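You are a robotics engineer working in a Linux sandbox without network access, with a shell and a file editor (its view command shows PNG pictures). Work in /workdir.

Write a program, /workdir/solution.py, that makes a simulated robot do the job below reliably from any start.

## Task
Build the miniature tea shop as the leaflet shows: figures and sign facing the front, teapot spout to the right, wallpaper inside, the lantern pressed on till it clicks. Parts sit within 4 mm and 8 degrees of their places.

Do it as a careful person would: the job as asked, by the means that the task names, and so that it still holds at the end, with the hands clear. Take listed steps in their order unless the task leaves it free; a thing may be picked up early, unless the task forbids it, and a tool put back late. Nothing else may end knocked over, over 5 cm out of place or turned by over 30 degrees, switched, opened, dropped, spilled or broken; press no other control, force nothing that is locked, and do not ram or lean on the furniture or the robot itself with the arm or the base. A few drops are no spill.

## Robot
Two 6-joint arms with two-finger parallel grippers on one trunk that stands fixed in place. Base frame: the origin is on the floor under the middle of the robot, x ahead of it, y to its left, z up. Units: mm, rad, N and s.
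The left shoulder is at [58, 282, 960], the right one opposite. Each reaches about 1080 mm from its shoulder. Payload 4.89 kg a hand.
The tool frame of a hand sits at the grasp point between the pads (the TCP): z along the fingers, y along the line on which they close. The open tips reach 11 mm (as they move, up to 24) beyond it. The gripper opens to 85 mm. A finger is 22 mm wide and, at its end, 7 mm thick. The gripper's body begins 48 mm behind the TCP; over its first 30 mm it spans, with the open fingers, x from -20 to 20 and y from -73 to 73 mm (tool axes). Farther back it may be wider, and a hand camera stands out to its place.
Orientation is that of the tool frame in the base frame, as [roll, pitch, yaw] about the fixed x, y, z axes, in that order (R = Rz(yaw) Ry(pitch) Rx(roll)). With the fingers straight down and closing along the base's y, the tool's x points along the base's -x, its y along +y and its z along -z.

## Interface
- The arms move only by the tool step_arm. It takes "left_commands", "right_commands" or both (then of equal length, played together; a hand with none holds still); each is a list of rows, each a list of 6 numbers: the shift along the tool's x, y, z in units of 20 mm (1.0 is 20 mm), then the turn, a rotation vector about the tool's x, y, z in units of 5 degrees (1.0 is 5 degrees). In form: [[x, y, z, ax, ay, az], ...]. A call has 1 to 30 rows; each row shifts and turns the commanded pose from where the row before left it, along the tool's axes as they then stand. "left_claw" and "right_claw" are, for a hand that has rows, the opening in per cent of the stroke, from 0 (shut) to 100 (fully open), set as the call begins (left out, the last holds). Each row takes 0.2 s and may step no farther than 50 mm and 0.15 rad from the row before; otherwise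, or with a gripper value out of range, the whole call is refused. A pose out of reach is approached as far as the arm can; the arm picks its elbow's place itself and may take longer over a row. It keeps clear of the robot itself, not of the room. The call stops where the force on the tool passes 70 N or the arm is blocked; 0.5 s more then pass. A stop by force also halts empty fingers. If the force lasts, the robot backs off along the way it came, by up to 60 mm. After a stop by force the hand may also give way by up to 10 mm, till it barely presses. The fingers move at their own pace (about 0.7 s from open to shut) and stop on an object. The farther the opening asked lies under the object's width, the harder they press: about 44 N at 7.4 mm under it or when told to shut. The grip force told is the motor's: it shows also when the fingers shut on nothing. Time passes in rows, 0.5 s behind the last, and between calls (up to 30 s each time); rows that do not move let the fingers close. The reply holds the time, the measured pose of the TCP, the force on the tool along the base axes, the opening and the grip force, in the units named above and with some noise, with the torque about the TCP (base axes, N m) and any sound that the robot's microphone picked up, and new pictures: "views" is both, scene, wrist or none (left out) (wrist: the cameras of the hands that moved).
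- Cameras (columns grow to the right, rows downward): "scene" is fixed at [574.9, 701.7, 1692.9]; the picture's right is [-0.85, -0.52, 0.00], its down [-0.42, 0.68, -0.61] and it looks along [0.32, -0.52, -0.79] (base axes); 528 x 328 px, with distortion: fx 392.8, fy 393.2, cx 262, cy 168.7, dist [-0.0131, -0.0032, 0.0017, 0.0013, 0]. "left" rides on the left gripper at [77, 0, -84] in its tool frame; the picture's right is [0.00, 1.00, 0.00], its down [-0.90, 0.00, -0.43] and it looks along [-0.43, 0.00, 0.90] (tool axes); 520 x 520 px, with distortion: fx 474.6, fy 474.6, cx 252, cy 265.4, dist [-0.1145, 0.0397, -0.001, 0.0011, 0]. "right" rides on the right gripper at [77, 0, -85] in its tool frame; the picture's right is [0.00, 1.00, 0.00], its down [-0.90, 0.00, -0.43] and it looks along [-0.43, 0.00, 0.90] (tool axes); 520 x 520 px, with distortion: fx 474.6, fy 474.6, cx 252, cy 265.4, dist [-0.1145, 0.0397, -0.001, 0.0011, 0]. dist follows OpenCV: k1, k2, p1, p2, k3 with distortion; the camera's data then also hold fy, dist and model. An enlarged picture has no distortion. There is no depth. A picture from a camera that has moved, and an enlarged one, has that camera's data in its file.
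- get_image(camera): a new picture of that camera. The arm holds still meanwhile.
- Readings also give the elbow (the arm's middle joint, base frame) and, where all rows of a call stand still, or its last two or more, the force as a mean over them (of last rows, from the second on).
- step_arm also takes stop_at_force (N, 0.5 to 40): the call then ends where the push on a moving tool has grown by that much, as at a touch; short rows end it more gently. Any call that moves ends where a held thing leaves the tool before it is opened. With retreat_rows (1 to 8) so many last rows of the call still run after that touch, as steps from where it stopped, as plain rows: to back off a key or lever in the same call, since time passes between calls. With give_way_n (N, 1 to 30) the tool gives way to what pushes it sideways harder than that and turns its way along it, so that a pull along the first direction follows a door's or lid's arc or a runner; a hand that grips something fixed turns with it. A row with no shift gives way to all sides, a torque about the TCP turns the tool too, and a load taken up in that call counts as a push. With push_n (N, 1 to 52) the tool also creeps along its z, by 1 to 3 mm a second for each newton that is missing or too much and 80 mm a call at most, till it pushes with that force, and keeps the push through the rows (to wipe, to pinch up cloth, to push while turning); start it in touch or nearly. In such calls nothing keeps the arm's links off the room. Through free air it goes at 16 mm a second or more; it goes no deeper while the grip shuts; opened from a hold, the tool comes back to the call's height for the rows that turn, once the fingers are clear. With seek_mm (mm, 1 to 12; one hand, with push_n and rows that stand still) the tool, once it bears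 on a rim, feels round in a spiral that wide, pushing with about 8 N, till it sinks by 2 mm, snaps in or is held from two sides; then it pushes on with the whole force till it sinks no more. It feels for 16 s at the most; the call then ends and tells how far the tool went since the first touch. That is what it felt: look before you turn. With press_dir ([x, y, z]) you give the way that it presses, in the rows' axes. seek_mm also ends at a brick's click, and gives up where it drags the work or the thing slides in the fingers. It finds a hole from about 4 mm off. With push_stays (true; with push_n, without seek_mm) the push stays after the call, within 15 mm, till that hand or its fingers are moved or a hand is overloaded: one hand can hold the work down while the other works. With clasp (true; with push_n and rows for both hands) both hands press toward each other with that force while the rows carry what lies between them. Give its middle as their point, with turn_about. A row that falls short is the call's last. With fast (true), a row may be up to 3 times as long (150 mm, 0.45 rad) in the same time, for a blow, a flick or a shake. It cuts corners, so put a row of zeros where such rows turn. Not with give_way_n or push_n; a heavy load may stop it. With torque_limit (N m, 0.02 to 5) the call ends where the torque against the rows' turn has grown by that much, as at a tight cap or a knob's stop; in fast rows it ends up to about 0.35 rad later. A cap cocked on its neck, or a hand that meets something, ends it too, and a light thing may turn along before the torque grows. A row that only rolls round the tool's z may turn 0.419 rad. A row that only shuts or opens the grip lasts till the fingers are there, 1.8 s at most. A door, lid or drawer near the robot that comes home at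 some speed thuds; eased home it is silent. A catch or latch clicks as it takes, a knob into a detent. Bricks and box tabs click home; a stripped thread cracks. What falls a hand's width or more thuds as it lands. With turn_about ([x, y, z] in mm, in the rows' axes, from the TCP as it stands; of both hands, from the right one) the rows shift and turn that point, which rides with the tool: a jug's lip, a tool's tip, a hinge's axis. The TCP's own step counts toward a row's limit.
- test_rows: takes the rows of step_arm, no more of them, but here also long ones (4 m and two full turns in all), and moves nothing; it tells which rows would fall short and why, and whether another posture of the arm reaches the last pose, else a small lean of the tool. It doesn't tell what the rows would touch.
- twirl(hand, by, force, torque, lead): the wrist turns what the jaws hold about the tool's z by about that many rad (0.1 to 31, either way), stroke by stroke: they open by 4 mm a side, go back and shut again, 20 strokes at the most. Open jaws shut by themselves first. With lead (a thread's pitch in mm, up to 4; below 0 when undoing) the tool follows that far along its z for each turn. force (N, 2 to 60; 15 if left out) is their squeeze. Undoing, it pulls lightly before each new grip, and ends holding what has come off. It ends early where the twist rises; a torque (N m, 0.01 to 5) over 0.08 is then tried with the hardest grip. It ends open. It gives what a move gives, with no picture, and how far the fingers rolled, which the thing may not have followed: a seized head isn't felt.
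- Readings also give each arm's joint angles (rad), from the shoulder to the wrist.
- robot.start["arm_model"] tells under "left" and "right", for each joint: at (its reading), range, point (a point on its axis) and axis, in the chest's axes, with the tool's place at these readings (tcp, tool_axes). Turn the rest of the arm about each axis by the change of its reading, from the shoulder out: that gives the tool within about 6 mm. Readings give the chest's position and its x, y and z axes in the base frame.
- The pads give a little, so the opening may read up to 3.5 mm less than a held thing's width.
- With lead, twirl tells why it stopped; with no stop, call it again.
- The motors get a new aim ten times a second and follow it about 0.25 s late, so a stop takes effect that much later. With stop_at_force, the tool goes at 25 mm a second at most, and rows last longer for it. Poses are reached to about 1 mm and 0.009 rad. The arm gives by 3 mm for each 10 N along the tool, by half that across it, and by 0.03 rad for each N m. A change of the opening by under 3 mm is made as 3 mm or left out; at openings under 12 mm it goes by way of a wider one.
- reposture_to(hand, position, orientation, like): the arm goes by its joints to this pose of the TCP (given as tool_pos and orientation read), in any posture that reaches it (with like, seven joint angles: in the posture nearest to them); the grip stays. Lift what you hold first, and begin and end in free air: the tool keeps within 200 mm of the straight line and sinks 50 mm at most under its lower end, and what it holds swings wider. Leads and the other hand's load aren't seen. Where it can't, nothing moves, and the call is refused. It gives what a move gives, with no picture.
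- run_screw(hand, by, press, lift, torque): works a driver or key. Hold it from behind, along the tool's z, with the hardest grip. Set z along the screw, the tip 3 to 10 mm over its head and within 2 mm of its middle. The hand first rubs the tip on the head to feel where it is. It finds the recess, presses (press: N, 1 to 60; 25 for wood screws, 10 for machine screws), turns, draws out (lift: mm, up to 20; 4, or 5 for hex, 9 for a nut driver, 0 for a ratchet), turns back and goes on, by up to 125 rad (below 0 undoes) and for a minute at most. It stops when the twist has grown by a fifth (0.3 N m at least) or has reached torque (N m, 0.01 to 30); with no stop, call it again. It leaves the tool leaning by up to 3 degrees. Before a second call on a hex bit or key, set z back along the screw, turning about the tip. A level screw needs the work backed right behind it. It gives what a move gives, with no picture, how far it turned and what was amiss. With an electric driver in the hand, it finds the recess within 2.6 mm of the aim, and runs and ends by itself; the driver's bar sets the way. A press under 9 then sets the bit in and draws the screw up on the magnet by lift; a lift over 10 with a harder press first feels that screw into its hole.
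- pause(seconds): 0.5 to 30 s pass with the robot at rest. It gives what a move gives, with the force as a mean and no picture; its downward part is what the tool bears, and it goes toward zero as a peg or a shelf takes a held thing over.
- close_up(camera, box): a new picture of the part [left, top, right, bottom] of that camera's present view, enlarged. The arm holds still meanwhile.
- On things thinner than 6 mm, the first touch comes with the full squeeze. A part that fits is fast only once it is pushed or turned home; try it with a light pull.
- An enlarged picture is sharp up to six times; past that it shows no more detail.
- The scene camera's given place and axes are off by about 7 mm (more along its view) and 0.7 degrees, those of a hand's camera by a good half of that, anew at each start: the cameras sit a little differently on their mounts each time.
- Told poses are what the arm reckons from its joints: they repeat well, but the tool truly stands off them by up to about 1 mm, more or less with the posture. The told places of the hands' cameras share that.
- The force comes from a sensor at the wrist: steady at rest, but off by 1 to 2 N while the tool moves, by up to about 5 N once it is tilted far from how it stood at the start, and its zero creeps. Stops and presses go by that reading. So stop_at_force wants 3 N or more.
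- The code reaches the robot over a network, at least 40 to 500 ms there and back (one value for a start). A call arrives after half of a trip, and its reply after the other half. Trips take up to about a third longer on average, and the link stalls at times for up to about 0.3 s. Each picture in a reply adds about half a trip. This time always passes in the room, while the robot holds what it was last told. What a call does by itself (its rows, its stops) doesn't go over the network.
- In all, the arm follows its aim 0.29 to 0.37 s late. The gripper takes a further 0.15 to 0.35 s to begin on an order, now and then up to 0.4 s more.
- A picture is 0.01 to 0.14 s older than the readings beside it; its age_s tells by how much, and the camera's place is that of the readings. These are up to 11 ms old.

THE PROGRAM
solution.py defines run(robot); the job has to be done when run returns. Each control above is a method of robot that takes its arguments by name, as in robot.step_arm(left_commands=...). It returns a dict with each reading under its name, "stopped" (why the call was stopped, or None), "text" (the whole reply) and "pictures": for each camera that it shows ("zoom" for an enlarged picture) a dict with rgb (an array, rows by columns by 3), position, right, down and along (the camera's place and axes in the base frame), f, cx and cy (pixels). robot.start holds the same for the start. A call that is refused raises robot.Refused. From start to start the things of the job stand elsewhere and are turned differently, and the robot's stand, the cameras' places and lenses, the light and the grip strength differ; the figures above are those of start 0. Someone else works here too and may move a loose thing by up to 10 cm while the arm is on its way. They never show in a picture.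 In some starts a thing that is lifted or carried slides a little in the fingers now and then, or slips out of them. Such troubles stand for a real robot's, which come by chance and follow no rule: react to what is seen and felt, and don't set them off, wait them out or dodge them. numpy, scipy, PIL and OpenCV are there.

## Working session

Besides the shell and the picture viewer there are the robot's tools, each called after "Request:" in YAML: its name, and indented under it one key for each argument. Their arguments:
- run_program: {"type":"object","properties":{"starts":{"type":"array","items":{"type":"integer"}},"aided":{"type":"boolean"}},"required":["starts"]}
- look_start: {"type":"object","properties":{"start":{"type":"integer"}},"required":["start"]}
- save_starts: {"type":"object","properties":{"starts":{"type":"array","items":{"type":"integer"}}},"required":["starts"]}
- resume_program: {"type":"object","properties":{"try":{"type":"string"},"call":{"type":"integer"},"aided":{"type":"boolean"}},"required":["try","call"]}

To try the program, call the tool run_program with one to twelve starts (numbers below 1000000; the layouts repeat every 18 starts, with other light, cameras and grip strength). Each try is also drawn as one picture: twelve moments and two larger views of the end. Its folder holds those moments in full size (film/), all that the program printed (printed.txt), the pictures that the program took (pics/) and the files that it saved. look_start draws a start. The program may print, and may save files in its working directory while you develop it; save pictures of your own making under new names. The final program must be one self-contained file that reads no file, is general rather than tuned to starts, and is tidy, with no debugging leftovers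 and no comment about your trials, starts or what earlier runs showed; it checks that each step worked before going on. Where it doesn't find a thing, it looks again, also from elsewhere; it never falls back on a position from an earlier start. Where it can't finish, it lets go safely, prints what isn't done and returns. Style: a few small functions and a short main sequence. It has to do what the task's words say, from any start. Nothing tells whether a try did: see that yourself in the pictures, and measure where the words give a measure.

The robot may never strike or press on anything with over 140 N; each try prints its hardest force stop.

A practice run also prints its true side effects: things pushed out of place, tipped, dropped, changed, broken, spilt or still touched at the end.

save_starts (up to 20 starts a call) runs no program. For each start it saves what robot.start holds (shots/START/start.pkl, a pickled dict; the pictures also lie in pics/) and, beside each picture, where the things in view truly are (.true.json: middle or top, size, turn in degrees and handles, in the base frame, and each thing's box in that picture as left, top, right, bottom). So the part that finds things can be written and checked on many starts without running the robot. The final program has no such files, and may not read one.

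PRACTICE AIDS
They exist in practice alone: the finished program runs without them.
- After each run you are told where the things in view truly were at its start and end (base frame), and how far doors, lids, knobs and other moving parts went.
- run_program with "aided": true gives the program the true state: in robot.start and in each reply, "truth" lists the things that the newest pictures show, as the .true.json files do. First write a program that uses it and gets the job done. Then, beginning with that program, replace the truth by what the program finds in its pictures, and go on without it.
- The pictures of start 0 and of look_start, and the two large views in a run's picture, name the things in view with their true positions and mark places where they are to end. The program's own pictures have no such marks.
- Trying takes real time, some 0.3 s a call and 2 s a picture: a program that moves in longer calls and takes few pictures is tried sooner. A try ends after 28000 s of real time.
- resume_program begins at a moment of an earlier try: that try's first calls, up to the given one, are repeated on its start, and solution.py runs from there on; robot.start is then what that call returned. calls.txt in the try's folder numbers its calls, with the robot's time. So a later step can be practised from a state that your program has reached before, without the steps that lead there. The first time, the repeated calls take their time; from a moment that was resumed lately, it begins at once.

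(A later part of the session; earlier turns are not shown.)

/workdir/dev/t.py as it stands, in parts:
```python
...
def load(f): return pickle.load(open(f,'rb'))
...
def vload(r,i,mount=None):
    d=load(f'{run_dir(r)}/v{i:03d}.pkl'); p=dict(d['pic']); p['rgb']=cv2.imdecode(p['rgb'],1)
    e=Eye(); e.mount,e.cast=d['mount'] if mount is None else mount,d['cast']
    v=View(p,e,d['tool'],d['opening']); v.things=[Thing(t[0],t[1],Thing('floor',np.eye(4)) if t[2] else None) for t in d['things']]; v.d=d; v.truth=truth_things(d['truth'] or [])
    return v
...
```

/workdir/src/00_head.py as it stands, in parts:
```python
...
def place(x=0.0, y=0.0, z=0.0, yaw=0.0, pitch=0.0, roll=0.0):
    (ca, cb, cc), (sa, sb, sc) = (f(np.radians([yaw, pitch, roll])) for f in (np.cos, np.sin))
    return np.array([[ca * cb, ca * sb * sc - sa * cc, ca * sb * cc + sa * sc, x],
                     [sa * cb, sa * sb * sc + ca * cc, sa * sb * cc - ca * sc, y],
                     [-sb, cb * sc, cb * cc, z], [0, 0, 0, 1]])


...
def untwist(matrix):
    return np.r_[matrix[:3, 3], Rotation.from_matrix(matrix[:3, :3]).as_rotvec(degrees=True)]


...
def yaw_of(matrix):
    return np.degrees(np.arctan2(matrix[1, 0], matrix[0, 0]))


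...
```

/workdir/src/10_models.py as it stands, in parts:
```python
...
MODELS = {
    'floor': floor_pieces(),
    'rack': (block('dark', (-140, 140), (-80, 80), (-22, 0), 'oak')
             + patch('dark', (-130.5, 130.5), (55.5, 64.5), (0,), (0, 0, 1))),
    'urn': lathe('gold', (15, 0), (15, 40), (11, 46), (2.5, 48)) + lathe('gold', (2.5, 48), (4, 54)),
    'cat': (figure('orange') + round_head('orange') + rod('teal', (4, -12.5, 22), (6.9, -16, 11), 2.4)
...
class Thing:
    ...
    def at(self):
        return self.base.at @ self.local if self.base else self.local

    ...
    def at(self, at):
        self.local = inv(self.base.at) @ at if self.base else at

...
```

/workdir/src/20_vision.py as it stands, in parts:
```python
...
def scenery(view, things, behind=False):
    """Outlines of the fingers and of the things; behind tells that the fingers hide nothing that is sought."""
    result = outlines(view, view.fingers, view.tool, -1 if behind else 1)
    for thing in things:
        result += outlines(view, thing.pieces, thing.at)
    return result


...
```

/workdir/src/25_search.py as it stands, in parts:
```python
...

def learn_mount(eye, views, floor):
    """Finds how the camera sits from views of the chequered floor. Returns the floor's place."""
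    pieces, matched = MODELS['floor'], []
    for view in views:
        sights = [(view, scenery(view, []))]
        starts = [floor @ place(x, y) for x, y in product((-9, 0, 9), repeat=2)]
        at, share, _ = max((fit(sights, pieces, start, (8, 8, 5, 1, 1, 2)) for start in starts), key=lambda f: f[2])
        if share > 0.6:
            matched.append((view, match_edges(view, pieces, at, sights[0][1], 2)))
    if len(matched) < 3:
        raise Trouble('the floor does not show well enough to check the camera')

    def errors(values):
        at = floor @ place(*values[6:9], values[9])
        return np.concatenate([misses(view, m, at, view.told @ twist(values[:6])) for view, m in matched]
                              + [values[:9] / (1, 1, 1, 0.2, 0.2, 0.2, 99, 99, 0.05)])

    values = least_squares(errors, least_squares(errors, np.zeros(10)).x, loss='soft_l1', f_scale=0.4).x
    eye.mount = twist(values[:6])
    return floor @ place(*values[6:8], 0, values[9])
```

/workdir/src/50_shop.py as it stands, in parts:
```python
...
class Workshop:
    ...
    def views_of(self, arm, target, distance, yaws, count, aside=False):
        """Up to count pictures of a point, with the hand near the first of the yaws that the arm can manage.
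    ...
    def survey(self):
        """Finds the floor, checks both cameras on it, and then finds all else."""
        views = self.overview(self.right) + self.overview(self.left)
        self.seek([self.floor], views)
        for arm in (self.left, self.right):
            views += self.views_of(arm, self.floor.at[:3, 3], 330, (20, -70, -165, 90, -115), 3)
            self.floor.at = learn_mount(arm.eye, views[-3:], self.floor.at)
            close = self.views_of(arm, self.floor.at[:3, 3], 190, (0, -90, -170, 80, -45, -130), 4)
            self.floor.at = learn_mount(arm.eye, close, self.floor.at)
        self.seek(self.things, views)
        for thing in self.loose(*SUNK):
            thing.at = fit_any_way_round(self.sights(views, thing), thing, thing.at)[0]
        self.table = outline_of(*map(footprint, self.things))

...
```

```bash
cd /workdir && cat dev/debug.py dev/trace.py dev/sum.py dev/lg.sh dev/show.py dev/t.py dev/t8.py; ls runs tmp dev; du -sh runs; nproc; free -g
```

```text
# ======== dev harness ========
import pickle, sys, time, traceback, copy, os
np.set_printoptions(suppress=True, precision=1, linewidth=220)
_log = open('log.txt', 'w')
_S = dict(calls=0, pics=[], shop=None, depth=0, truth=None, t=0)
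def LOG(*a):
    print(f"[{_S['calls']}|{_S['t']:.0f}]" + ' ' * _S['depth'], *a, file=_log, flush=True)
def _fmt(v):
    if isinstance(v, Thing): return f'{v.kind}{_fmt(v.at) if v.known else None}'
    if isinstance(v, Load): return 'L' + str(np.r_[v.held[:3, 3]].round(1))
    if isinstance(v, Arm): return v.name
    if isinstance(v, Step): return v.kind
    if isinstance(v, Plan):
        g = Rotation.from_matrix((v.grip @ DOWN)[:3, :3]).as_euler('xyz', degrees=True)
        return f'Plan({v.cost:.1f} {v.arm.name} w{v.width} yaw{g[2]:.0f} tilt{-g[1]:.0f} x{v.grip[0,3]:.0f} ->{_fmt(v.goal)})'
    if isinstance(v, np.ndarray) and v.shape == (4, 4): return f'({v[0,3]:.1f},{v[1,3]:.1f},{v[2,3]:.1f},{yaw_of(v):.1f})'
    if isinstance(v, (list, tuple)): return '[' + ','.join(_fmt(x) for x in v[:22]) + ']'
    if isinstance(v, (float, np.floating)): return f'{v:.2f}'
    if isinstance(v, (View, Terrain, Eye, Workshop)): return type(v).__name__[0]
    if isinstance(v, np.ndarray) and v.size > 6: return 'arr'
    return str(v)
class _Robot:
    def __init__(s, r): s.r, s.start, s.Refused = r, r.start, r.Refused
    def __getattr__(s, n):
        f = getattr(s.r, n)
        def g(**k):
            r = f(**k); _S['calls'] += 1; _S['t'] = r.get('time_s', _S['t'])
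            if r.get('truth'): _S['tr'] = r['truth']
            if r.get('pictures'): _S['truth'] = r.get('truth'); _S['pic'] = list(r['pictures'].values())[0]
            odd = [l for l in r['text'].split('\n') if l and not l.startswith(('left', 'right', 'time', 'chest'))]
            h = 'left' if 'left_commands' in k else 'right'
            extra = {a: b for a, b in k.items() if 'commands' not in a and a != 'press_dir'}
            if n == 'step_arm' and (r['stopped'] or odd or 'push_n' in k or extra.get(h + '_claw') == 0):
                tail = [l for l in r['text'].split('\n') if l and not l.startswith(('left', 'right', 'time', 'chest'))]
                LOG('  ~', h, extra, 'pos', r[h + '_tool_pos'], 'F', r[h + '_force'], 'T', r[h + '_wrist_torque'], 'open', r[h + '_opening'], ' | '.join(tail).replace('the commanded pose', 'cp').replace('the force on the tool changed by as much as was asked; cp now lies on the row\'s line, as far along as the tool got', 'touch')[:260])
            return r
        return g
def _trace(owner, name, result=True):
    f = getattr(owner, name) if owner else globals()[name]
    def g(*a, **k):
        args = [x for x in a if not isinstance(x, Workshop)]
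        if result != 'only': LOG(name, *map(_fmt, args), *[f'{x}={_fmt(y)}' for x, y in k.items()])
        _S['depth'] += 1
        try: r = f(*a, **k)
        except Trouble as e:
            if not getattr(e, 'seen', 0): LOG('!! TROUBLE', e); e.seen = 1
            raise
        finally: _S['depth'] -= 1
        if result == 'only': LOG(name, *map(_fmt, args), '=', _fmt(r))
        elif result and r is not None: LOG(' =', _fmt(r))
        return r
    if owner: setattr(owner, name, g)
    else: globals()[name] = g
for _n in TRACE.split():
    if hasattr(Workshop, _n.rstrip('=')): _trace(Workshop, _n.rstrip('='), 'only' if _n.endswith('=') else True)
    elif _n.rstrip('=') in globals(): _trace(None, _n.rstrip('='), 'only' if _n.endswith('=') else True)
_look = Arm.look
def _look2(arm):
    v = _look(arm); shop = _S['shop']; fr = sys._getframe(1); names = []
    while fr and len(names) < 8: names.append(fr.f_code.co_name); fr = fr.f_back
    names = [n for n in names if n not in ('g', '<listcomp>')]
    pic = dict(_S['pic']); pic['rgb'] = cv2.imencode('.png', pic['rgb'])[1]
    pickle.dump(dict(pic=pic, hand=arm.name, tool=arm.tool, opening=arm.opening, mount=arm.eye.mount, cast=arm.eye.cast, by=names, truth=_S['truth'], calls=_S['calls'],
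                     things=[(t.kind, t.at, t.pieces is not MODELS[t.kind]) for t in shop.others()]), open(f'v{len(_S["pics"]):03d}.pkl', 'wb'))
    LOG(f'  pic v{len(_S["pics"]):03d}', arm.name, names[0]); _S['pics'].append(1)
    return v
Arm.look = _look2
_init = Workshop.__init__
def _init2(shop, robot):
    _init(shop, robot); _S['shop'] = shop
Workshop.__init__ = _init2
def _checkpoint(shop, name):
    ix = lambda t: shop.things.index(t) if t in shop.things else None
    pickle.dump(dict(things=[(t.kind, t.local, ix(t.base)) for t in shop.things], fitted=[ix(t) for t in shop.fitted], table=shop.table,
                     eyes=[(a.eye.mount, a.eye.cast) for a in shop.arms], calls=_S['calls']), open(f'ck_{name}.pkl', 'wb'))
    LOG('checkpoint', name)
def _restore(robot, f):
    shop, c = Workshop(robot), pickle.load(open(f, 'rb'))
    for t, (k, local, base) in zip(shop.things, c['things']): t.local, t.base = local, None if base is None else shop.things[base]
    shop.fitted, shop.table = [shop.things[i] for i in c['fitted']], c['table']
    for a, e in zip(shop.arms, c['eyes']): a.eye.mount, a.eye.cast = e
    _S['calls'] = c['calls']
    return shop
_inspect = Workshop.inspect
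def _inspect2(shop, arm, load, support, aside):
    old, oldheld, before, fit0, out = load.seen, load.held, support.at, globals()['fit'], []
    def spy(*a, **k): out.append(fit0(*a, **k)); return out[-1]
    globals()['fit'] = spy
    try: at = _inspect(shop, arm, load, support, aside)
    finally: globals()['fit'] = fit0
    LOG('  inspect', support.kind, untwist(inv(before) @ at), f'{out[0][1]:.2f}', 'SLID' if load.seen is not old else 'still', untwist(inv(old) @ inv(arm.tool) @ out[1][0]), f'{out[1][1]:.2f}',
        *(['aside', untwist(inv(oldheld) @ load.held), f'{out[2][1]:.2f} {out[3][1]:.2f}'] if len(out) > 3 else []))
    return at
Workshop.inspect = _inspect2
_lower = Workshop.lower
def _lower2(shop, arm, load, goal, engage):
    r = _lower(shop, arm, load, goal, engage); LOG('  lowered', load.thing.kind, r, untwist(inv(goal) @ arm.tool @ load.held)); return r
Workshop.lower = _lower2
_fu = fit_upright
def fit_upright(*a, **k):
    r = _fu(*a, **k); _S['merit'] = r[1]; return r
_refit = Workshop.refit
def _refit2(shop, thing, views):
    b = thing.at; r = _refit(shop, thing, views); d = untwist(inv(b) @ thing.at)
    if len(views) == 1 or not r or abs(d).max() > 3: LOG('  refit', _fmt(thing), f"m{_S['merit']:.2f} d{d[[0, 1, 5]]}" + ('' if r else ' FAILED'))
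    return r
Workshop.refit = _refit2
_install = Workshop.install
def _install2(shop, step):
    _checkpoint(shop, len(shop.fitted)); return _install(shop, step)
Workshop.install = _install2
_survey = Workshop.survey
def _survey2(shop):
    _survey(shop); _checkpoint(shop, 's'); LOG('mounts', *[untwist(a.eye.mount).round(2).tolist() for a in shop.arms]); LOG(_fmt(shop.things))
Workshop.survey = _survey2
_run = run
def run(robot):
    t0 = time.time()
    try: (globals().get('experiment') or _run)(_Robot(robot))
    except Exception:
        LOG(traceback.format_exc()); print(traceback.format_exc()[-500:])
    LOG('end; real', round(time.time() - t0))

TRACE = 'install slide study seize take_stock press_lantern relay_plan= floor_goal= rack_goal= learn_mount='
import sys,glob,re
# sum.py RUNPREFIX... : only the odd lines of the logs
def nums(s): return [float(x) for x in re.findall(r'-?\d+\.?\d*',s)]
for pre in sys.argv[1:]:
  for d in sorted(glob.glob(f'/workdir/runs/{pre}*')):
    print('==',d.split('/')[-1]); cur=''; seen=None
    for l in open(d+'/log.txt'):
        l=re.sub(r' +',' ',l.rstrip()); l=re.sub(r'\.0\b','',l); l=re.sub(r'(\d)\.(?=[ \]])',r'\1',l); b=l.split('] ',1)[-1]; show=False
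        if b.startswith(('install','slide','press_l')): cur=b.split('(')[0].replace('install ','')
        if 'TROUBLE' in b or b.startswith(('end;','take_stock','Traceback','MOVED')) or 'Error' in b: show=True
        elif b.startswith('~'):
            if 'seek_mm' in b: show=True; l=l.split('~')[0]+'seek '+(re.search(r'touch: (\[.*?\])',b) or [0,'?'])[1]+b.split('):')[-1][:28]
            elif 'heard' in b: show=True; l=l.split('~')[0]+re.search(r'\{.*?\}',b)[0]+' '+b[b.index('heard'):][:40]
            elif 'stopped' in b and 'touch' not in b: show=True; l=l.split('~')[0]+b[b.index('stopped'):][:80]
        elif b.startswith('refit'):
            m=float(re.search(r' m(\d\.?\d*)',b)[1]); dd=nums(b.split(' d[')[1]); show=m<.22 or max(map(abs,dd[:2]))>2.2 or abs(dd[2])>3.5
        elif b.startswith('inspect'):
            n=nums(b); show='SLID' in b or n[6]<.7 or max(map(abs,n[:3]))>2.2 or 'aside' in b and max(map(abs,nums(b.split('aside')[1])[:6]))>1
        elif b.startswith('lowered'): show='False' in b or abs(nums(b)[2])>1.9
        if show: print(f'{cur}:',l[:175])
#!/bin/bash
# short log: lg.sh run [grep pattern]
f=$(ls -d /workdir/runs/$1* | head -1)/log.txt
grep -E "${2:-.}" $f | sed -E 's/ +/ /g; s/\.0\b//g' | cut -c1-${3:-200}
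from t import *
# show.py run cols scale i j k...  : pictures with the models as believed at the NEXT picture (i+ = next state)
r,cols,s=sys.argv[1],int(sys.argv[2]),float(sys.argv[3]); ims=[]
for a in sys.argv[4:]:
    v=vload(r,int(a.rstrip('+-'))); th=vload(r,int(a[:-1])+1).things if a[-1]=='+' else [] if a[-1]=='-' else v.things
    im=draw(v,th,behind=v.d['opening']<60,s=s)[::-1,::-1]; m=int(25*s)
    ims.append(label(im[m:-m,m:-m],f"{a} {v.d['hand']} {v.d['by'][0]}"))
mont(ims,cols)
import sys, pickle, glob, time
from types import SimpleNamespace as NS
src=''.join(open(f).read() for f in sorted(glob.glob('/workdir/src/*.py')))
open('/workdir/tmp/sol.py','w').write(src); sys.path.insert(0,'/workdir/tmp')
import sol
from sol import *
np.set_printoptions(suppress=True,precision=2,linewidth=200)
def load(f): return pickle.load(open(f,'rb'))
def toolof(r,h):
    a=np.degrees(r[h+'_orientation']); return place(*r[h+'_tool_pos'],a[2],a[1],a[0])
def oldview(f,eye=None):
    p=load(f); h=p['hand']; return View(p,eye or Eye(),toolof(p['reading'],h),p['reading'][h+'_opening'])
KIND={'shop floor':'floor','tea urn':'urn','cat figure':'cat','frog figure':'frog','rabbit figure':'rabbit','long wall':'long wall','short wall':'short wall','striped awning':'awning','shop sign':'sign','slotted wall block':'rack'}
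def truth_things(truth):
    out=[]
    for t in truth:
        k=t['name'].replace('miniature ','').replace('small ',''); k=KIND.get(k,k)
        if k not in MODELS: continue
        z=762 if k in('floor','rack') else t['foot_top_z'][0]
        out.append(Thing(k,place(*t['centre'][:2],z,t['yaw'])))
    return out
def draw(view,things,behind=False,colour=(0,255,255),im=None,s=2):
    if im is None: im=cv2.resize(np.clip(view.rgb,0,255).astype(np.uint8)[...,::-1],None,fx=s,fy=s,interpolation=cv2.INTER_CUBIC)
    for t in things:
        own=outlines(view,t.pieces,t.at)
        if not own: continue
        oth=scenery(view,[o for o in things if o is not t],behind)
        for p in edge_marks(view,own,oth)[1]:
            cv2.circle(im,tuple(int(round(v)) for v in (p+.5)*s-.5),0,colour,-1)
    return im
def crop(view,im,P,half,s=2,out=300):
    uv,d=view.project(np.array(P,float)); h=half*view.f/d*s; c=(uv+.5)*s
    k=out/(2*h); M=np.array([[-k,0,out/2+k*c[0]],[0,-k,out/2+k*c[1]]])
    return cv2.warpAffine(im,M,(out,out),flags=cv2.INTER_LINEAR)
def mont(ims,cols,f='/workdir/tmp/a.png'):
    ims=list(ims)
    while len(ims)%cols: ims.append(ims[0]*0)
    cv2.imwrite(f,np.vstack([np.hstack(ims[i:i+cols]) for i in range(0,len(ims),cols)]))
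def run_dir(r): return sorted(glob.glob(f'/workdir/runs/{r}*'))[0]
def vload(r,i,mount=None):
    d=load(f'{run_dir(r)}/v{i:03d}.pkl'); p=dict(d['pic']); p['rgb']=cv2.imdecode(p['rgb'],1)
    e=Eye(); e.mount,e.cast=d['mount'] if mount is None else mount,d['cast']
    v=View(p,e,d['tool'],d['opening']); v.things=[Thing(t[0],t[1],Thing('floor',np.eye(4)) if t[2] else None) for t in d['things']]; v.d=d; v.truth=truth_things(d['truth'] or [])
    return v
def label(im,s):
    im=np.ascontiguousarray(im); cv2.putText(im,s,(3,14),0,.5,(0,255,255),1); return im
from t import *
L=load('/workdir/tmp/lay0.pkl')
rob=NS(start=load('/workdir/shots/0/start.pkl'))
def shop_of(i):
    s=Workshop(rob)
    for k,a in L[i]:
        if k=='long wall': s.rack.at=a@place(0,-60,12)
        elif k!='lantern':
            if k=='awning' and i in(1,6,7,15): a=place(720,400,740,85)
            [t for t in s.things if t.kind==k and not t.known][0].at=a
    s.things=s.others(); s.table=outline_of(*map(footprint,s.things)); return s
if __name__=='__main__':
  for i in range(18):
    t0=time.time(); s=shop_of(i); g=s.floor_goal(); lane=swept(s.floor,g,10); sh=(g-s.floor.at)[:2,3]; tu=round(wrap(yaw_of(g)-yaw_of(s.floor.at)))
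    bl=[t.kind for t in s.loose() if not t.base and overlap(footprint(t),lane)] if sh.any() or tu else []
    s.floor.at=g
    rg=s.rack_goal(); rs=(rg-s.rack.at)[:2,3]
    print(i,sh,tu,s.floor.at[:2,3].round(),round(yaw_of(g)),bl,[round(float(reach_cost(s.left,st.kind,s.floor.at@st.seat,st.rise)),1) for st in LEAFLET[15:19]],'rack',s.rack.at[:2,3].round(),round(yaw_of(s.rack.at)),rs,[round(float(reach_cost(s.left,t.kind,place(*rs)@t.at,60)),1) for t in s.loose(*SUNK)],round(time.time()-t0,1))
dev:
build.sh
debug.py
e1.py
geo.py
lay.py
leaf.py
lg.sh
lib0.py
lib1.py
mont.py
show.py
side.py
sum.py
t.py
t1.py
t10.py
t11.py
t12.py
t2.py
t3.py
t4.py
t5.py
t6.py
t7.py
t8.py
t9.py
trace.py

runs:
002_start9
003_start9
004_start9
005_start9
006_start9
007_start9
008_start16
009_start18
009_start19
009_start20
010_start9
011_start21
011_start22
011_start23
011_start24
011_start25
011_start26
011_start28
011_start29
012_start31
013_start31
014_start31
015_start31
016_start31
017_start37
018_start38
018_start41
018_start50

tmp:
a.png
b.png
b1.png
b2.png
cal9.npy
lay0.pkl
leaf.png
leaf_s.png
m0.png
m1.png
sol.py
sol_018.py
x.py
442M	runs
2
               total        used        free      shared  buff/cache   available
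Mem:               3           0           3           0           0           3
Swap:              0           0           0
```

```bash
cd /workdir && python dev/sum.py 018 | cut -c1-190 | head -120; ls runs/018_start41 | grep -v '^v' | head -40
```

```text
== 018_start38
urn: [81|234] inspect floor [ 1.7 -0.1 -0.3 0 0.1 -1.5] 0.97 SLID [ 0.5 -0.4 -1.5 -1 0.3 0 ] 0.63
press_lantern: [406|816] {'push_n': 25} heard: snap
slide rack: [425|864] refit long wall(954,412.5,750,-77.4) m0.33 d[-3.4 -3 -0 ]
long wall: [440|897] inspect floor [ 0.4 -1.9 0.4 -0.1 0.1 1.5] 0.88 SLID [10 -0.4 0.2 -0.1 -4.4 0.2] 0.76 aside [ 3.5 -1.3 0.9 -0.2 -0 0.3] 0.81 0.75
long wall: [446|912] seek [-0.2, -1, -10.8] it sank and bears again, or
short wall: [462|940] inspect floor [-0.6 3.8 0.1 0 0 -0.1] 0.85 SLID [ 0.6 -0.5 1 -0.1 -0.8 0.1] 0.66
short wall: [468|950] !! TROUBLE there is no grip that brings the short wall to its seat
short wall: [469|953] take_stock
short wall: [485|999] refit floor(805.2,71.5,762,-56.7) m0.29 d[ 4.1 -2.9 -0.2]
short wall: [485|999] !! TROUBLE there is no grip that brings the short wall to its seat
short wall: [485|999] take_stock
short wall: [501|1045] !! TROUBLE there is no grip that brings the short wall to its seat
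short wall: [501|1045] take_stock
short wall: [517|1090] !! TROUBLE there is no grip that brings the short wall to its seat
short wall: [517|1090] take_stock
short wall: [533|1136] !! TROUBLE there is no grip that brings the short wall to its seat
short wall: [533|1136] take_stock
short wall: [549|1181] !! TROUBLE there is no grip that brings the short wall to its seat
short wall: [550|1186] end; real 1144
== 018_start41
table: [318|693] refit table(670.5,109.6,762,-90.2) m0.31 d[-2.7 0.1 -0 ]
press_lantern: [471|978] {'push_n': 25} heard: snap
long wall: [503|1057] inspect floor [-0.6 -0 0.5 -0 0 -0.2] 0.78 SLID [ 0.5 -0 5 0 -0.3 -0.2] 0.62 aside [ 0.4 -0.7 0.9 -0.1 0.1 -0.2] 0.79 0.78
long wall: [509|1072] seek [2, 0.3, -10] it sank and bears again, or
short wall: [525|1100] inspect floor [ 0.3 -1.1 1 0 0 -0 ] 0.87 SLID [ 2.7 -0.1 1.2 0 -2.5 -0 ] 0.49
short wall: [531|1125] seek [0, -3.9, -2.9]~ left {'push_n': 10, 'seek_
short wall: [531|1125] lowered short wall False [ 3.1 -1.9 9.8 0.9 -1.3 0.1]
short wall: [536|1139] inspect floor [ 0.3 -0 1 0 -0 0 ] 0.87 SLID [-9 -0.4 1.8 -0 3.1 0.1] 0.63 aside [-15 -0.6 1.2 -0.1 8.1 0 ] 0.82 0.81
short wall: [558|1175] inspect floor [-0.6 2.1 1.5 -0 -0 0.1] 0.74 SLID [-3.2 0.2 1.5 -0 1.2 0.1] 0.54
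short wall: [563|1185] seek [0, 0.6, -11.8] it sank and bears again, or
slide rack: [585|1233] refit sign(849.2,378.1,750,-78.4) m0.28 d[ 3.8 1 -1.1]
sign: [618|1290] inspect awning [ 0.1 -0.1 0.2 -0 -0 0.1] 0.98 SLID [-1 -0 1.9 0 2.1 -0 ] 0.19
sign: [621|1296] lowered sign True [-0.3 0.2 2.9 -0.1 0.2 -0.2]
sign: [626|1306] end; real 1352
== 018_start50
press_lantern: [423|973] {'push_n': 15} heard: snap
long wall: [457|1055] inspect floor [ 0.5 0.6 -0 0 -0 -0.4] 0.89 SLID [ 4.1 -0.3 1.5 0 -1.9 -0.3] 0.65 aside [ 0.4 -0.2 0.2 -0 0 -0.2] 0.71 0.78
short wall: [478|1094] inspect floor [ 0 -0.5 0.2 0 -0 -0 ] 0.90 SLID [ 0.8 0.3 -2.2 -0 -0.2 0 ] 0.51
short wall: [484|1120] seek [-1.8, 1.9, -0.5]~ left {'push_n': 10, 'seek_
short wall: [488|1126] refit short wall(745.6,-65.7,748,-175.8) m0.47 d[ 2.6 1.2 -0.9]
short wall: [499|1148] inspect floor [-0.8 1.6 -0.1 0 -0.1 -1 ] 0.75 SLID [ 2.6 -0.1 -0.6 -0 -1.4 -0.1] 0.62
short wall: [505|1160] seek [1.2, 0.4, -11] it sank and bears again, or
slide rack: [525|1205] refit sign(871.4,420.8,750,-84.1) m0.28 d[-3.1 1.2 0.6]
sign: [568|1292] end; real 1370
calls.txt
ck_0.pkl
ck_1.pkl
ck_10.pkl
ck_11.pkl
ck_12.pkl
ck_13.pkl
ck_14.pkl
ck_15.pkl
ck_16.pkl
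ck_17.pkl
ck_18.pkl
ck_19.pkl
ck_2.pkl
ck_3.pkl
ck_4.pkl
ck_5.pkl
ck_6.pkl
ck_7.pkl
ck_8.pkl
ck_9.pkl
ck_s.pkl
film.png
log.txt
printed.txt
solution.py
```

```bash
cd /workdir && python dev/t8.py; cat dev/t12.py
```

```text
0 [-150.   45.] 0 [758. 149.] -88 ['cat', 'stool', 'awning'] [0.0, 0.0, 0.0, 0.0] rack [947. 447.] -103 [-70.   0.] [0.0, 0.0, 0.0, 0.0] 1.5
1 [-110.    0.] 0 [754. -40.] -87 ['urn', 'bush'] [0.1, 0.0, 0.8, 0.0] rack [969. 265.] -86 [-100.    0.] [0.0, 0.0, 0.0, 0.0] 1.4
2 [-20.  30.] -28 [800.  77.] -58 [] [0.0, 0.0, 1.2, 0.0] rack [925. 407.] -80 [-50.   0.] [0.0, 0.0, 0.0, 0.0] 1.3
3 [-60. -15.] 0 [837. 134.] -91 ['stool'] [0.8, 0.0, 0.1, 0.0] rack [926. 475.] -92 [-50.   0.] [0.0, 0.0, 0.0, 0.0] 1.4
4 [-130.   45.] 0 [760. 105.] -87 ['urn', 'table'] [0.0, 0.0, 0.0, 0.0] rack [920. 413.] -101 [-40.   0.] [0.0, 0.0, 0.0, 0.0] 1.5
5 [-190.   15.] 0 [729.  46.] -90 ['counter', 'cake', 'table'] [0.0, 0.0, 0.0, 0.0] rack [910. 394.] -78 [-30.   0.] [0.0, 0.0, 0.0, 0.0] 1.7
6 [-50.   0.] 0 [806.  49.] -156 [] [0.1, 0.8, 0.0, 0.0] rack [992. 379.] -70 [-110.   90.] [0.0, 0.0, 0.0, 0.0] 1.4
7 [-160.    0.] 0 [747.  91.] -88 ['urn', 'plant pot', 'bush'] [0.0, 0.0, 0.0, 0.0] rack [875. 400.] -90 [0. 0.] [0.0, 0.0, 0.0, 0.0] 1.4
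8 [-140.   30.] 0 [743.  77.] -88 ['lamp post'] [0.0, 0.0, 0.0, 0.0] rack [935. 379.] -95 [-60.   0.] [0.0, 0.0, 0.0, 0.0] 1.4
9 [-100.   15.] 14 [789.   9.] -77 ['table'] [0.1, 0.0, 0.8, 0.0] rack [943. 313.] -91 [-70.   0.] [0.0, 0.0, 0.0, 0.0] 1.4
10 [0. 0.] 0 [794.  64.] -177 [] [0.0, 1.7, 0.0, 0.0] rack [964. 372.] -86 [-90.   0.] [0.0, 0.0, 0.0, 0.0] 1.1
11 [-120.  -30.] 0 [795.  96.] -91 ['stool'] [0.1, 0.0, 0.1, 0.0] rack [845. 503.] -107 [0. 0.] [0.0, 0.0, 0.0, 0.0] 1.6
12 [-120.  -15.] 0 [783.  40.] -175 ['urn', 'stool'] [0.0, 1.2, 0.0, 0.0] rack [889. 409.] -99 [0. 0.] [0.1, 0.0, 0.0, 0.0] 1.6
13 [-70. -15.] 0 [787.  96.] -85 [] [0.0, 0.0, 0.1, 0.0] rack [851. 439.] -74 [0. 0.] [0.0, 0.0, 0.0, 0.0] 1.3
14 [-40. -30.] 0 [778.  64.] 96 [] [0.0, 0.0, 0.0, 0.0] rack [934. 432.] -83 [-50. -15.] [0.1, 0.0, 0.0, 0.0] 1.2
15 [-70. -75.] 0 [806.  80.] -89 ['cat', 'plant pot'] [0.4, 0.0, 0.1, 0.0] rack [874. 510.] -78 [0. 0.] [0.0, 0.0, 0.0, 0.0] 1.4
16 [-90.  30.] 28 [768.  85.] -1 [] [0.0, 0.0, 0.1, 0.0] rack [899. 368.] -87 [-20.   0.] [0.0, 0.0, 0.0, 0.0] 1.6
17 [-70.  45.] 14 [757.  66.] 2 ['bush'] [0.0, 0.0, 0.1, 0.0] rack [924. 379.] -112 [-40.   0.] [0.0, 0.0, 0.0, 0.0] 1.4
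from t import *
for r in ('018_start38','018_start41','018_start50'):
    fl=[t for t in vload(r,20).things if t.kind=='floor'][0].at
    print(r,[ (t.at[:2,3],yaw_of(t.at)) for t in vload(r,20).truth if t.kind=='floor'])
    for name,sets in (('L',((9,10,11,12),(6,7,8),(3,4,5,6,7,8),(6,7,8,9,10,11,12),(3,4,5,6,7,8,9,10,11,12))),('R',((16,17,18,19),(13,14,15),(0,1,2,13,14,15),(13,14,15,16,17,18,19),(0,1,2,13,14,15,16,17,18,19)))):
        for ix in sets:
            vs=[vload(r,i) for i in ix]; e=vload(r,ix[-1]).eye
            for v in vs: v.eye=e
            at=learn_mount(e,vs,fl); print(name,len(ix),ix[0],untwist(e.mount),at[:2,3],round(yaw_of(at),2))
```

```bash
cd /workdir && cp -r src src_c3 && python - <<'E'
import re
def sub(f,a,b,n=1):
    s=open(f).read(); assert s.count(a)>=1,(f,a); open(f,'w').write(s.replace(a,b) if n==0 else s.replace(a,b,n))
# calibration
sub('src/25_search.py','''def learn_mount(eye, views, floor):
    """Finds how the camera sits from views of the chequered floor. Returns the floor's place."""
    pieces, matched = MODELS['floor'], []
    for view in views:
        sights = [(view, scenery(view, []))]
        starts = [floor @ place(x, y) for x, y in product((-9, 0, 9), repeat=2)]
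''','''def learn_mount(eye, views, floor, offsets=(0,)):
    """Finds how the camera sits from views of the chequered floor, which may show off by the offsets.

    Returns the floor's place.
    """
    pieces, matched = MODELS['floor'], []
    starts = [floor @ place(x, y) for x, y in product(offsets, repeat=2)]
    for view in views:
        sights = [(view, scenery(view, []))]
''')
sub('src/50_shop.py','''            views += self.views_of(arm, self.floor.at[:3, 3], 330, (20, -70, -165, 90, -115), 3)
            self.floor.at = learn_mount(arm.eye, views[-3:], self.floor.at)
            close = self.views_of(arm, self.floor.at[:3, 3], 190, (0, -90, -170, 80, -45, -130), 4)
            self.floor.at = learn_mount(arm.eye, close, self.floor.at)
''','''            far = self.views_of(arm, self.floor.at[:3, 3], 330, (20, -70, -165, 90, -115), 3)
            self.floor.at = learn_mount(arm.eye, far, self.floor.at, (-9, 0, 9))
            close = self.views_of(arm, self.floor.at[:3, 3], 190, (0, -90, -170, 80, -45, -130), 4)
            self.floor.at = learn_mount(arm.eye, far + close, self.floor.at)
            views += far
''')
E
cat > dev/t12.py <<'E'
from t import *
for r in ('018_start38','018_start41','018_start50','017','012'):
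    fl=[t for t in vload(r,6).things if t.kind=='floor'][0].at
    print(r,[ (t.at[:2,3],yaw_of(t.at)) for t in vload(r,12).truth if t.kind=='floor'])
    for name,a,b in (('L',(6,7,8),(9,10,11,12)),('R',(13,14,15),(16,17,18,19))):
        vs=[vload(r,i) for i in a+b]; e=vs[0].eye; e.mount=np.eye(4)
        for v in vs: v.eye=e
        t0=time.time(); fl=learn_mount(e,vs[:3],fl,(-9,0,9)); m=untwist(e.mount); t1=time.time()
        fl=learn_mount(e,vs,fl); print(name,m,untwist(e.mount),fl[:2,3],round(yaw_of(fl),2),round(t1-t0),round(time.time()-t1))
E
python dev/t12.py; cat runs/018_start41/printed.txt | head; tail -3 runs/018_start41/calls.txt; python - <<'E'
import pickle
d=pickle.load(open('/workdir/runs/018_start41/v100.pkl','rb'))
for t in d['truth']: print(t)
E
```

```text
018_start38 [(array([820.,  47.]), np.float64(-29.999999999999996))]
L [ 0.13  0.38 -0.93 -0.32 -0.02 -0.77] [ 1.59  0.49 -1.35 -0.33 -0.28 -0.18] [819.98  47.13] -30.16 1 0
R [ 0.22 -1.02  2.47 -0.08  0.07  0.  ] [-0.21 -0.44  0.88 -0.06  0.16 -0.17] [821.4   46.38] -30.23 1 0
018_start41 [(array([919.,  31.]), np.float64(-90.0))]
L [ 1.31  0.6  -3.32  0.4  -0.25 -0.34] [ 0.81  1.32 -4.21  0.47 -0.19 -0.38] [918.19  30.41] -89.58 1 1
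R [ 1.86  2.37 -2.17  0.04 -0.26  0.24] [ 1.35  2.82 -2.84  0.07 -0.17  0.16] [918.12  30.99] -89.59 1 0
018_start50 [(array([818.,  94.]), np.float64(96.00000000000001))]
L [-1.67  2.71 -6.43 -0.38 -0.27 -0.09] [-2.64  2.85 -6.41 -0.37 -0.1  -0.51] [817.79  94.77] 95.78 1 0
R [ 2.39  0.37 -7.53 -0.29 -0.3  -0.04] [ 2.17  0.26 -7.18 -0.29 -0.27 -0.11] [817.98  94.29] 95.77 1 0
017 [(array([864., -40.]), np.float64(-87.0))]
L [ 0.43  3.7   0.35 -0.03  0.23 -0.34] [ 9.95  3.63  2.03  0.03 -1.53  3.12] [865.63 -40.94] -90.91 1 1
R [-5.5  -1.97 -5.47 -0.39 -0.3   0.58] [-5.2  -1.8  -5.52 -0.36 -0.35  0.68] [863.75 -40.35] -87.15 1 0
012 [(array([857., 111.]), np.float64(-85.0))]
L [-2.57 -2.39 -3.83 -0.05  0.07 -0.21] [-1.97 -0.95 -4.96  0.09 -0.   -0.16] [856.79 111.89] -85.69 1 1
R [ 0.39 -0.02  0.04 -0.11  0.18 -0.51] [-5.57 -4.32 -0.6  -0.81  1.17 -2.05] [857.41 111.74] -83.59 1 0
624 1300.7 s step_arm
625 1300.8 s get_image
626 1306.4 s step_arm
{'name': 'miniature shop floor', 'centre': [731.0, 45.0, 755.0], 'size': [280.0, 190.0, 31.0], 'yaw': -90.0, 'tilt': 0, 'foot_top_z': [740.0, 771.0]}
{'name': 'miniature dresser', 'centre': [785.0, 123.0, 798.0], 'size': [52.0, 24.0, 73.0], 'yaw': -90.0, 'tilt': 0, 'foot_top_z': [762.0, 835.0]}
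{'name': 'miniature counter', 'centre': [737.0, 46.0, 782.0], 'size': [116.0, 32.0, 40.0], 'yaw': 90.0, 'tilt': 0, 'foot_top_z': [762.0, 802.0]}
{'name': 'miniature tea urn', 'centre': [786.0, -34.0, 789.0], 'size': [30.0, 30.0, 54.0], 'yaw': -104.0, 'tilt': 0, 'foot_top_z': [762.0, 816.0]}
{'name': 'miniature teapot', 'centre': [737.0, 84.0, 806.0], 'size': [41.0, 24.0, 26.0], 'yaw': -89.0, 'tilt': 0, 'foot_top_z': [793.0, 819.0]}
{'name': 'miniature cake', 'centre': [737.0, 8.0, 802.0], 'size': [26.0, 26.0, 18.0], 'yaw': -179.0, 'tilt': 0, 'foot_top_z': [793.0, 811.0]}
{'name': 'miniature table', 'centre': [671.0, 108.0, 780.0], 'size': [44.0, 43.0, 36.0], 'yaw': -128.0, 'tilt': 0, 'foot_top_z': [762.0, 798.0]}
{'name': 'miniature stool', 'centre': [670.0, 153.0, 775.0], 'size': [26.0, 26.0, 27.0], 'yaw': 80.0, 'tilt': 0, 'foot_top_z': [762.0, 789.0]}
{'name': 'miniature stool', 'centre': [671.0, 61.0, 775.0], 'size': [26.0, 26.0, 27.0], 'yaw': -108.0, 'tilt': 0, 'foot_top_z': [762.0, 789.0]}
{'name': 'miniature plant pot', 'centre': [667.0, -7.0, 782.0], 'size': [32.0, 32.0, 41.0], 'yaw': -174.0, 'tilt': 0, 'foot_top_z': [762.0, 803.0]}
{'name': 'miniature bush', 'centre': [938.0, -300.0, 762.0], 'size': [34.0, 34.0, 44.0], 'yaw': -14.0, 'tilt': 0, 'foot_top_z': [740.0, 784.0]}
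{'name': 'miniature lamp post', 'centre': [721.0, -353.0, 778.0], 'size': [28.0, 28.0, 75.0], 'yaw': 121.0, 'tilt': 0, 'foot_top_z': [740.0, 815.0]}
{'name': 'small cat figure', 'centre': [783.0, 46.0, 791.0], 'size': [36.0, 36.0, 59.0], 'yaw': -89.0, 'tilt': 0, 'foot_top_z': [762.0, 821.0]}
{'name': 'small frog figure', 'centre': [670.0, 153.0, 808.0], 'size': [36.0, 36.0, 56.0], 'yaw': -91.0, 'tilt': 0, 'foot_top_z': [780.0, 836.0]}
{'name': 'small rabbit figure', 'centre': [671.0, 61.0, 815.0], 'size': [36.0, 36.0, 70.0], 'yaw': -90.0, 'tilt': 0, 'foot_top_z': [780.0, 850.0]}
{'name': 'long miniature wall', 'centre': [969.0, 406.0, 813.0], 'size': [260.0, 8.0, 126.0], 'yaw': -78.0, 'tilt': 0, 'foot_top_z': [750.0, 876.0]}
```

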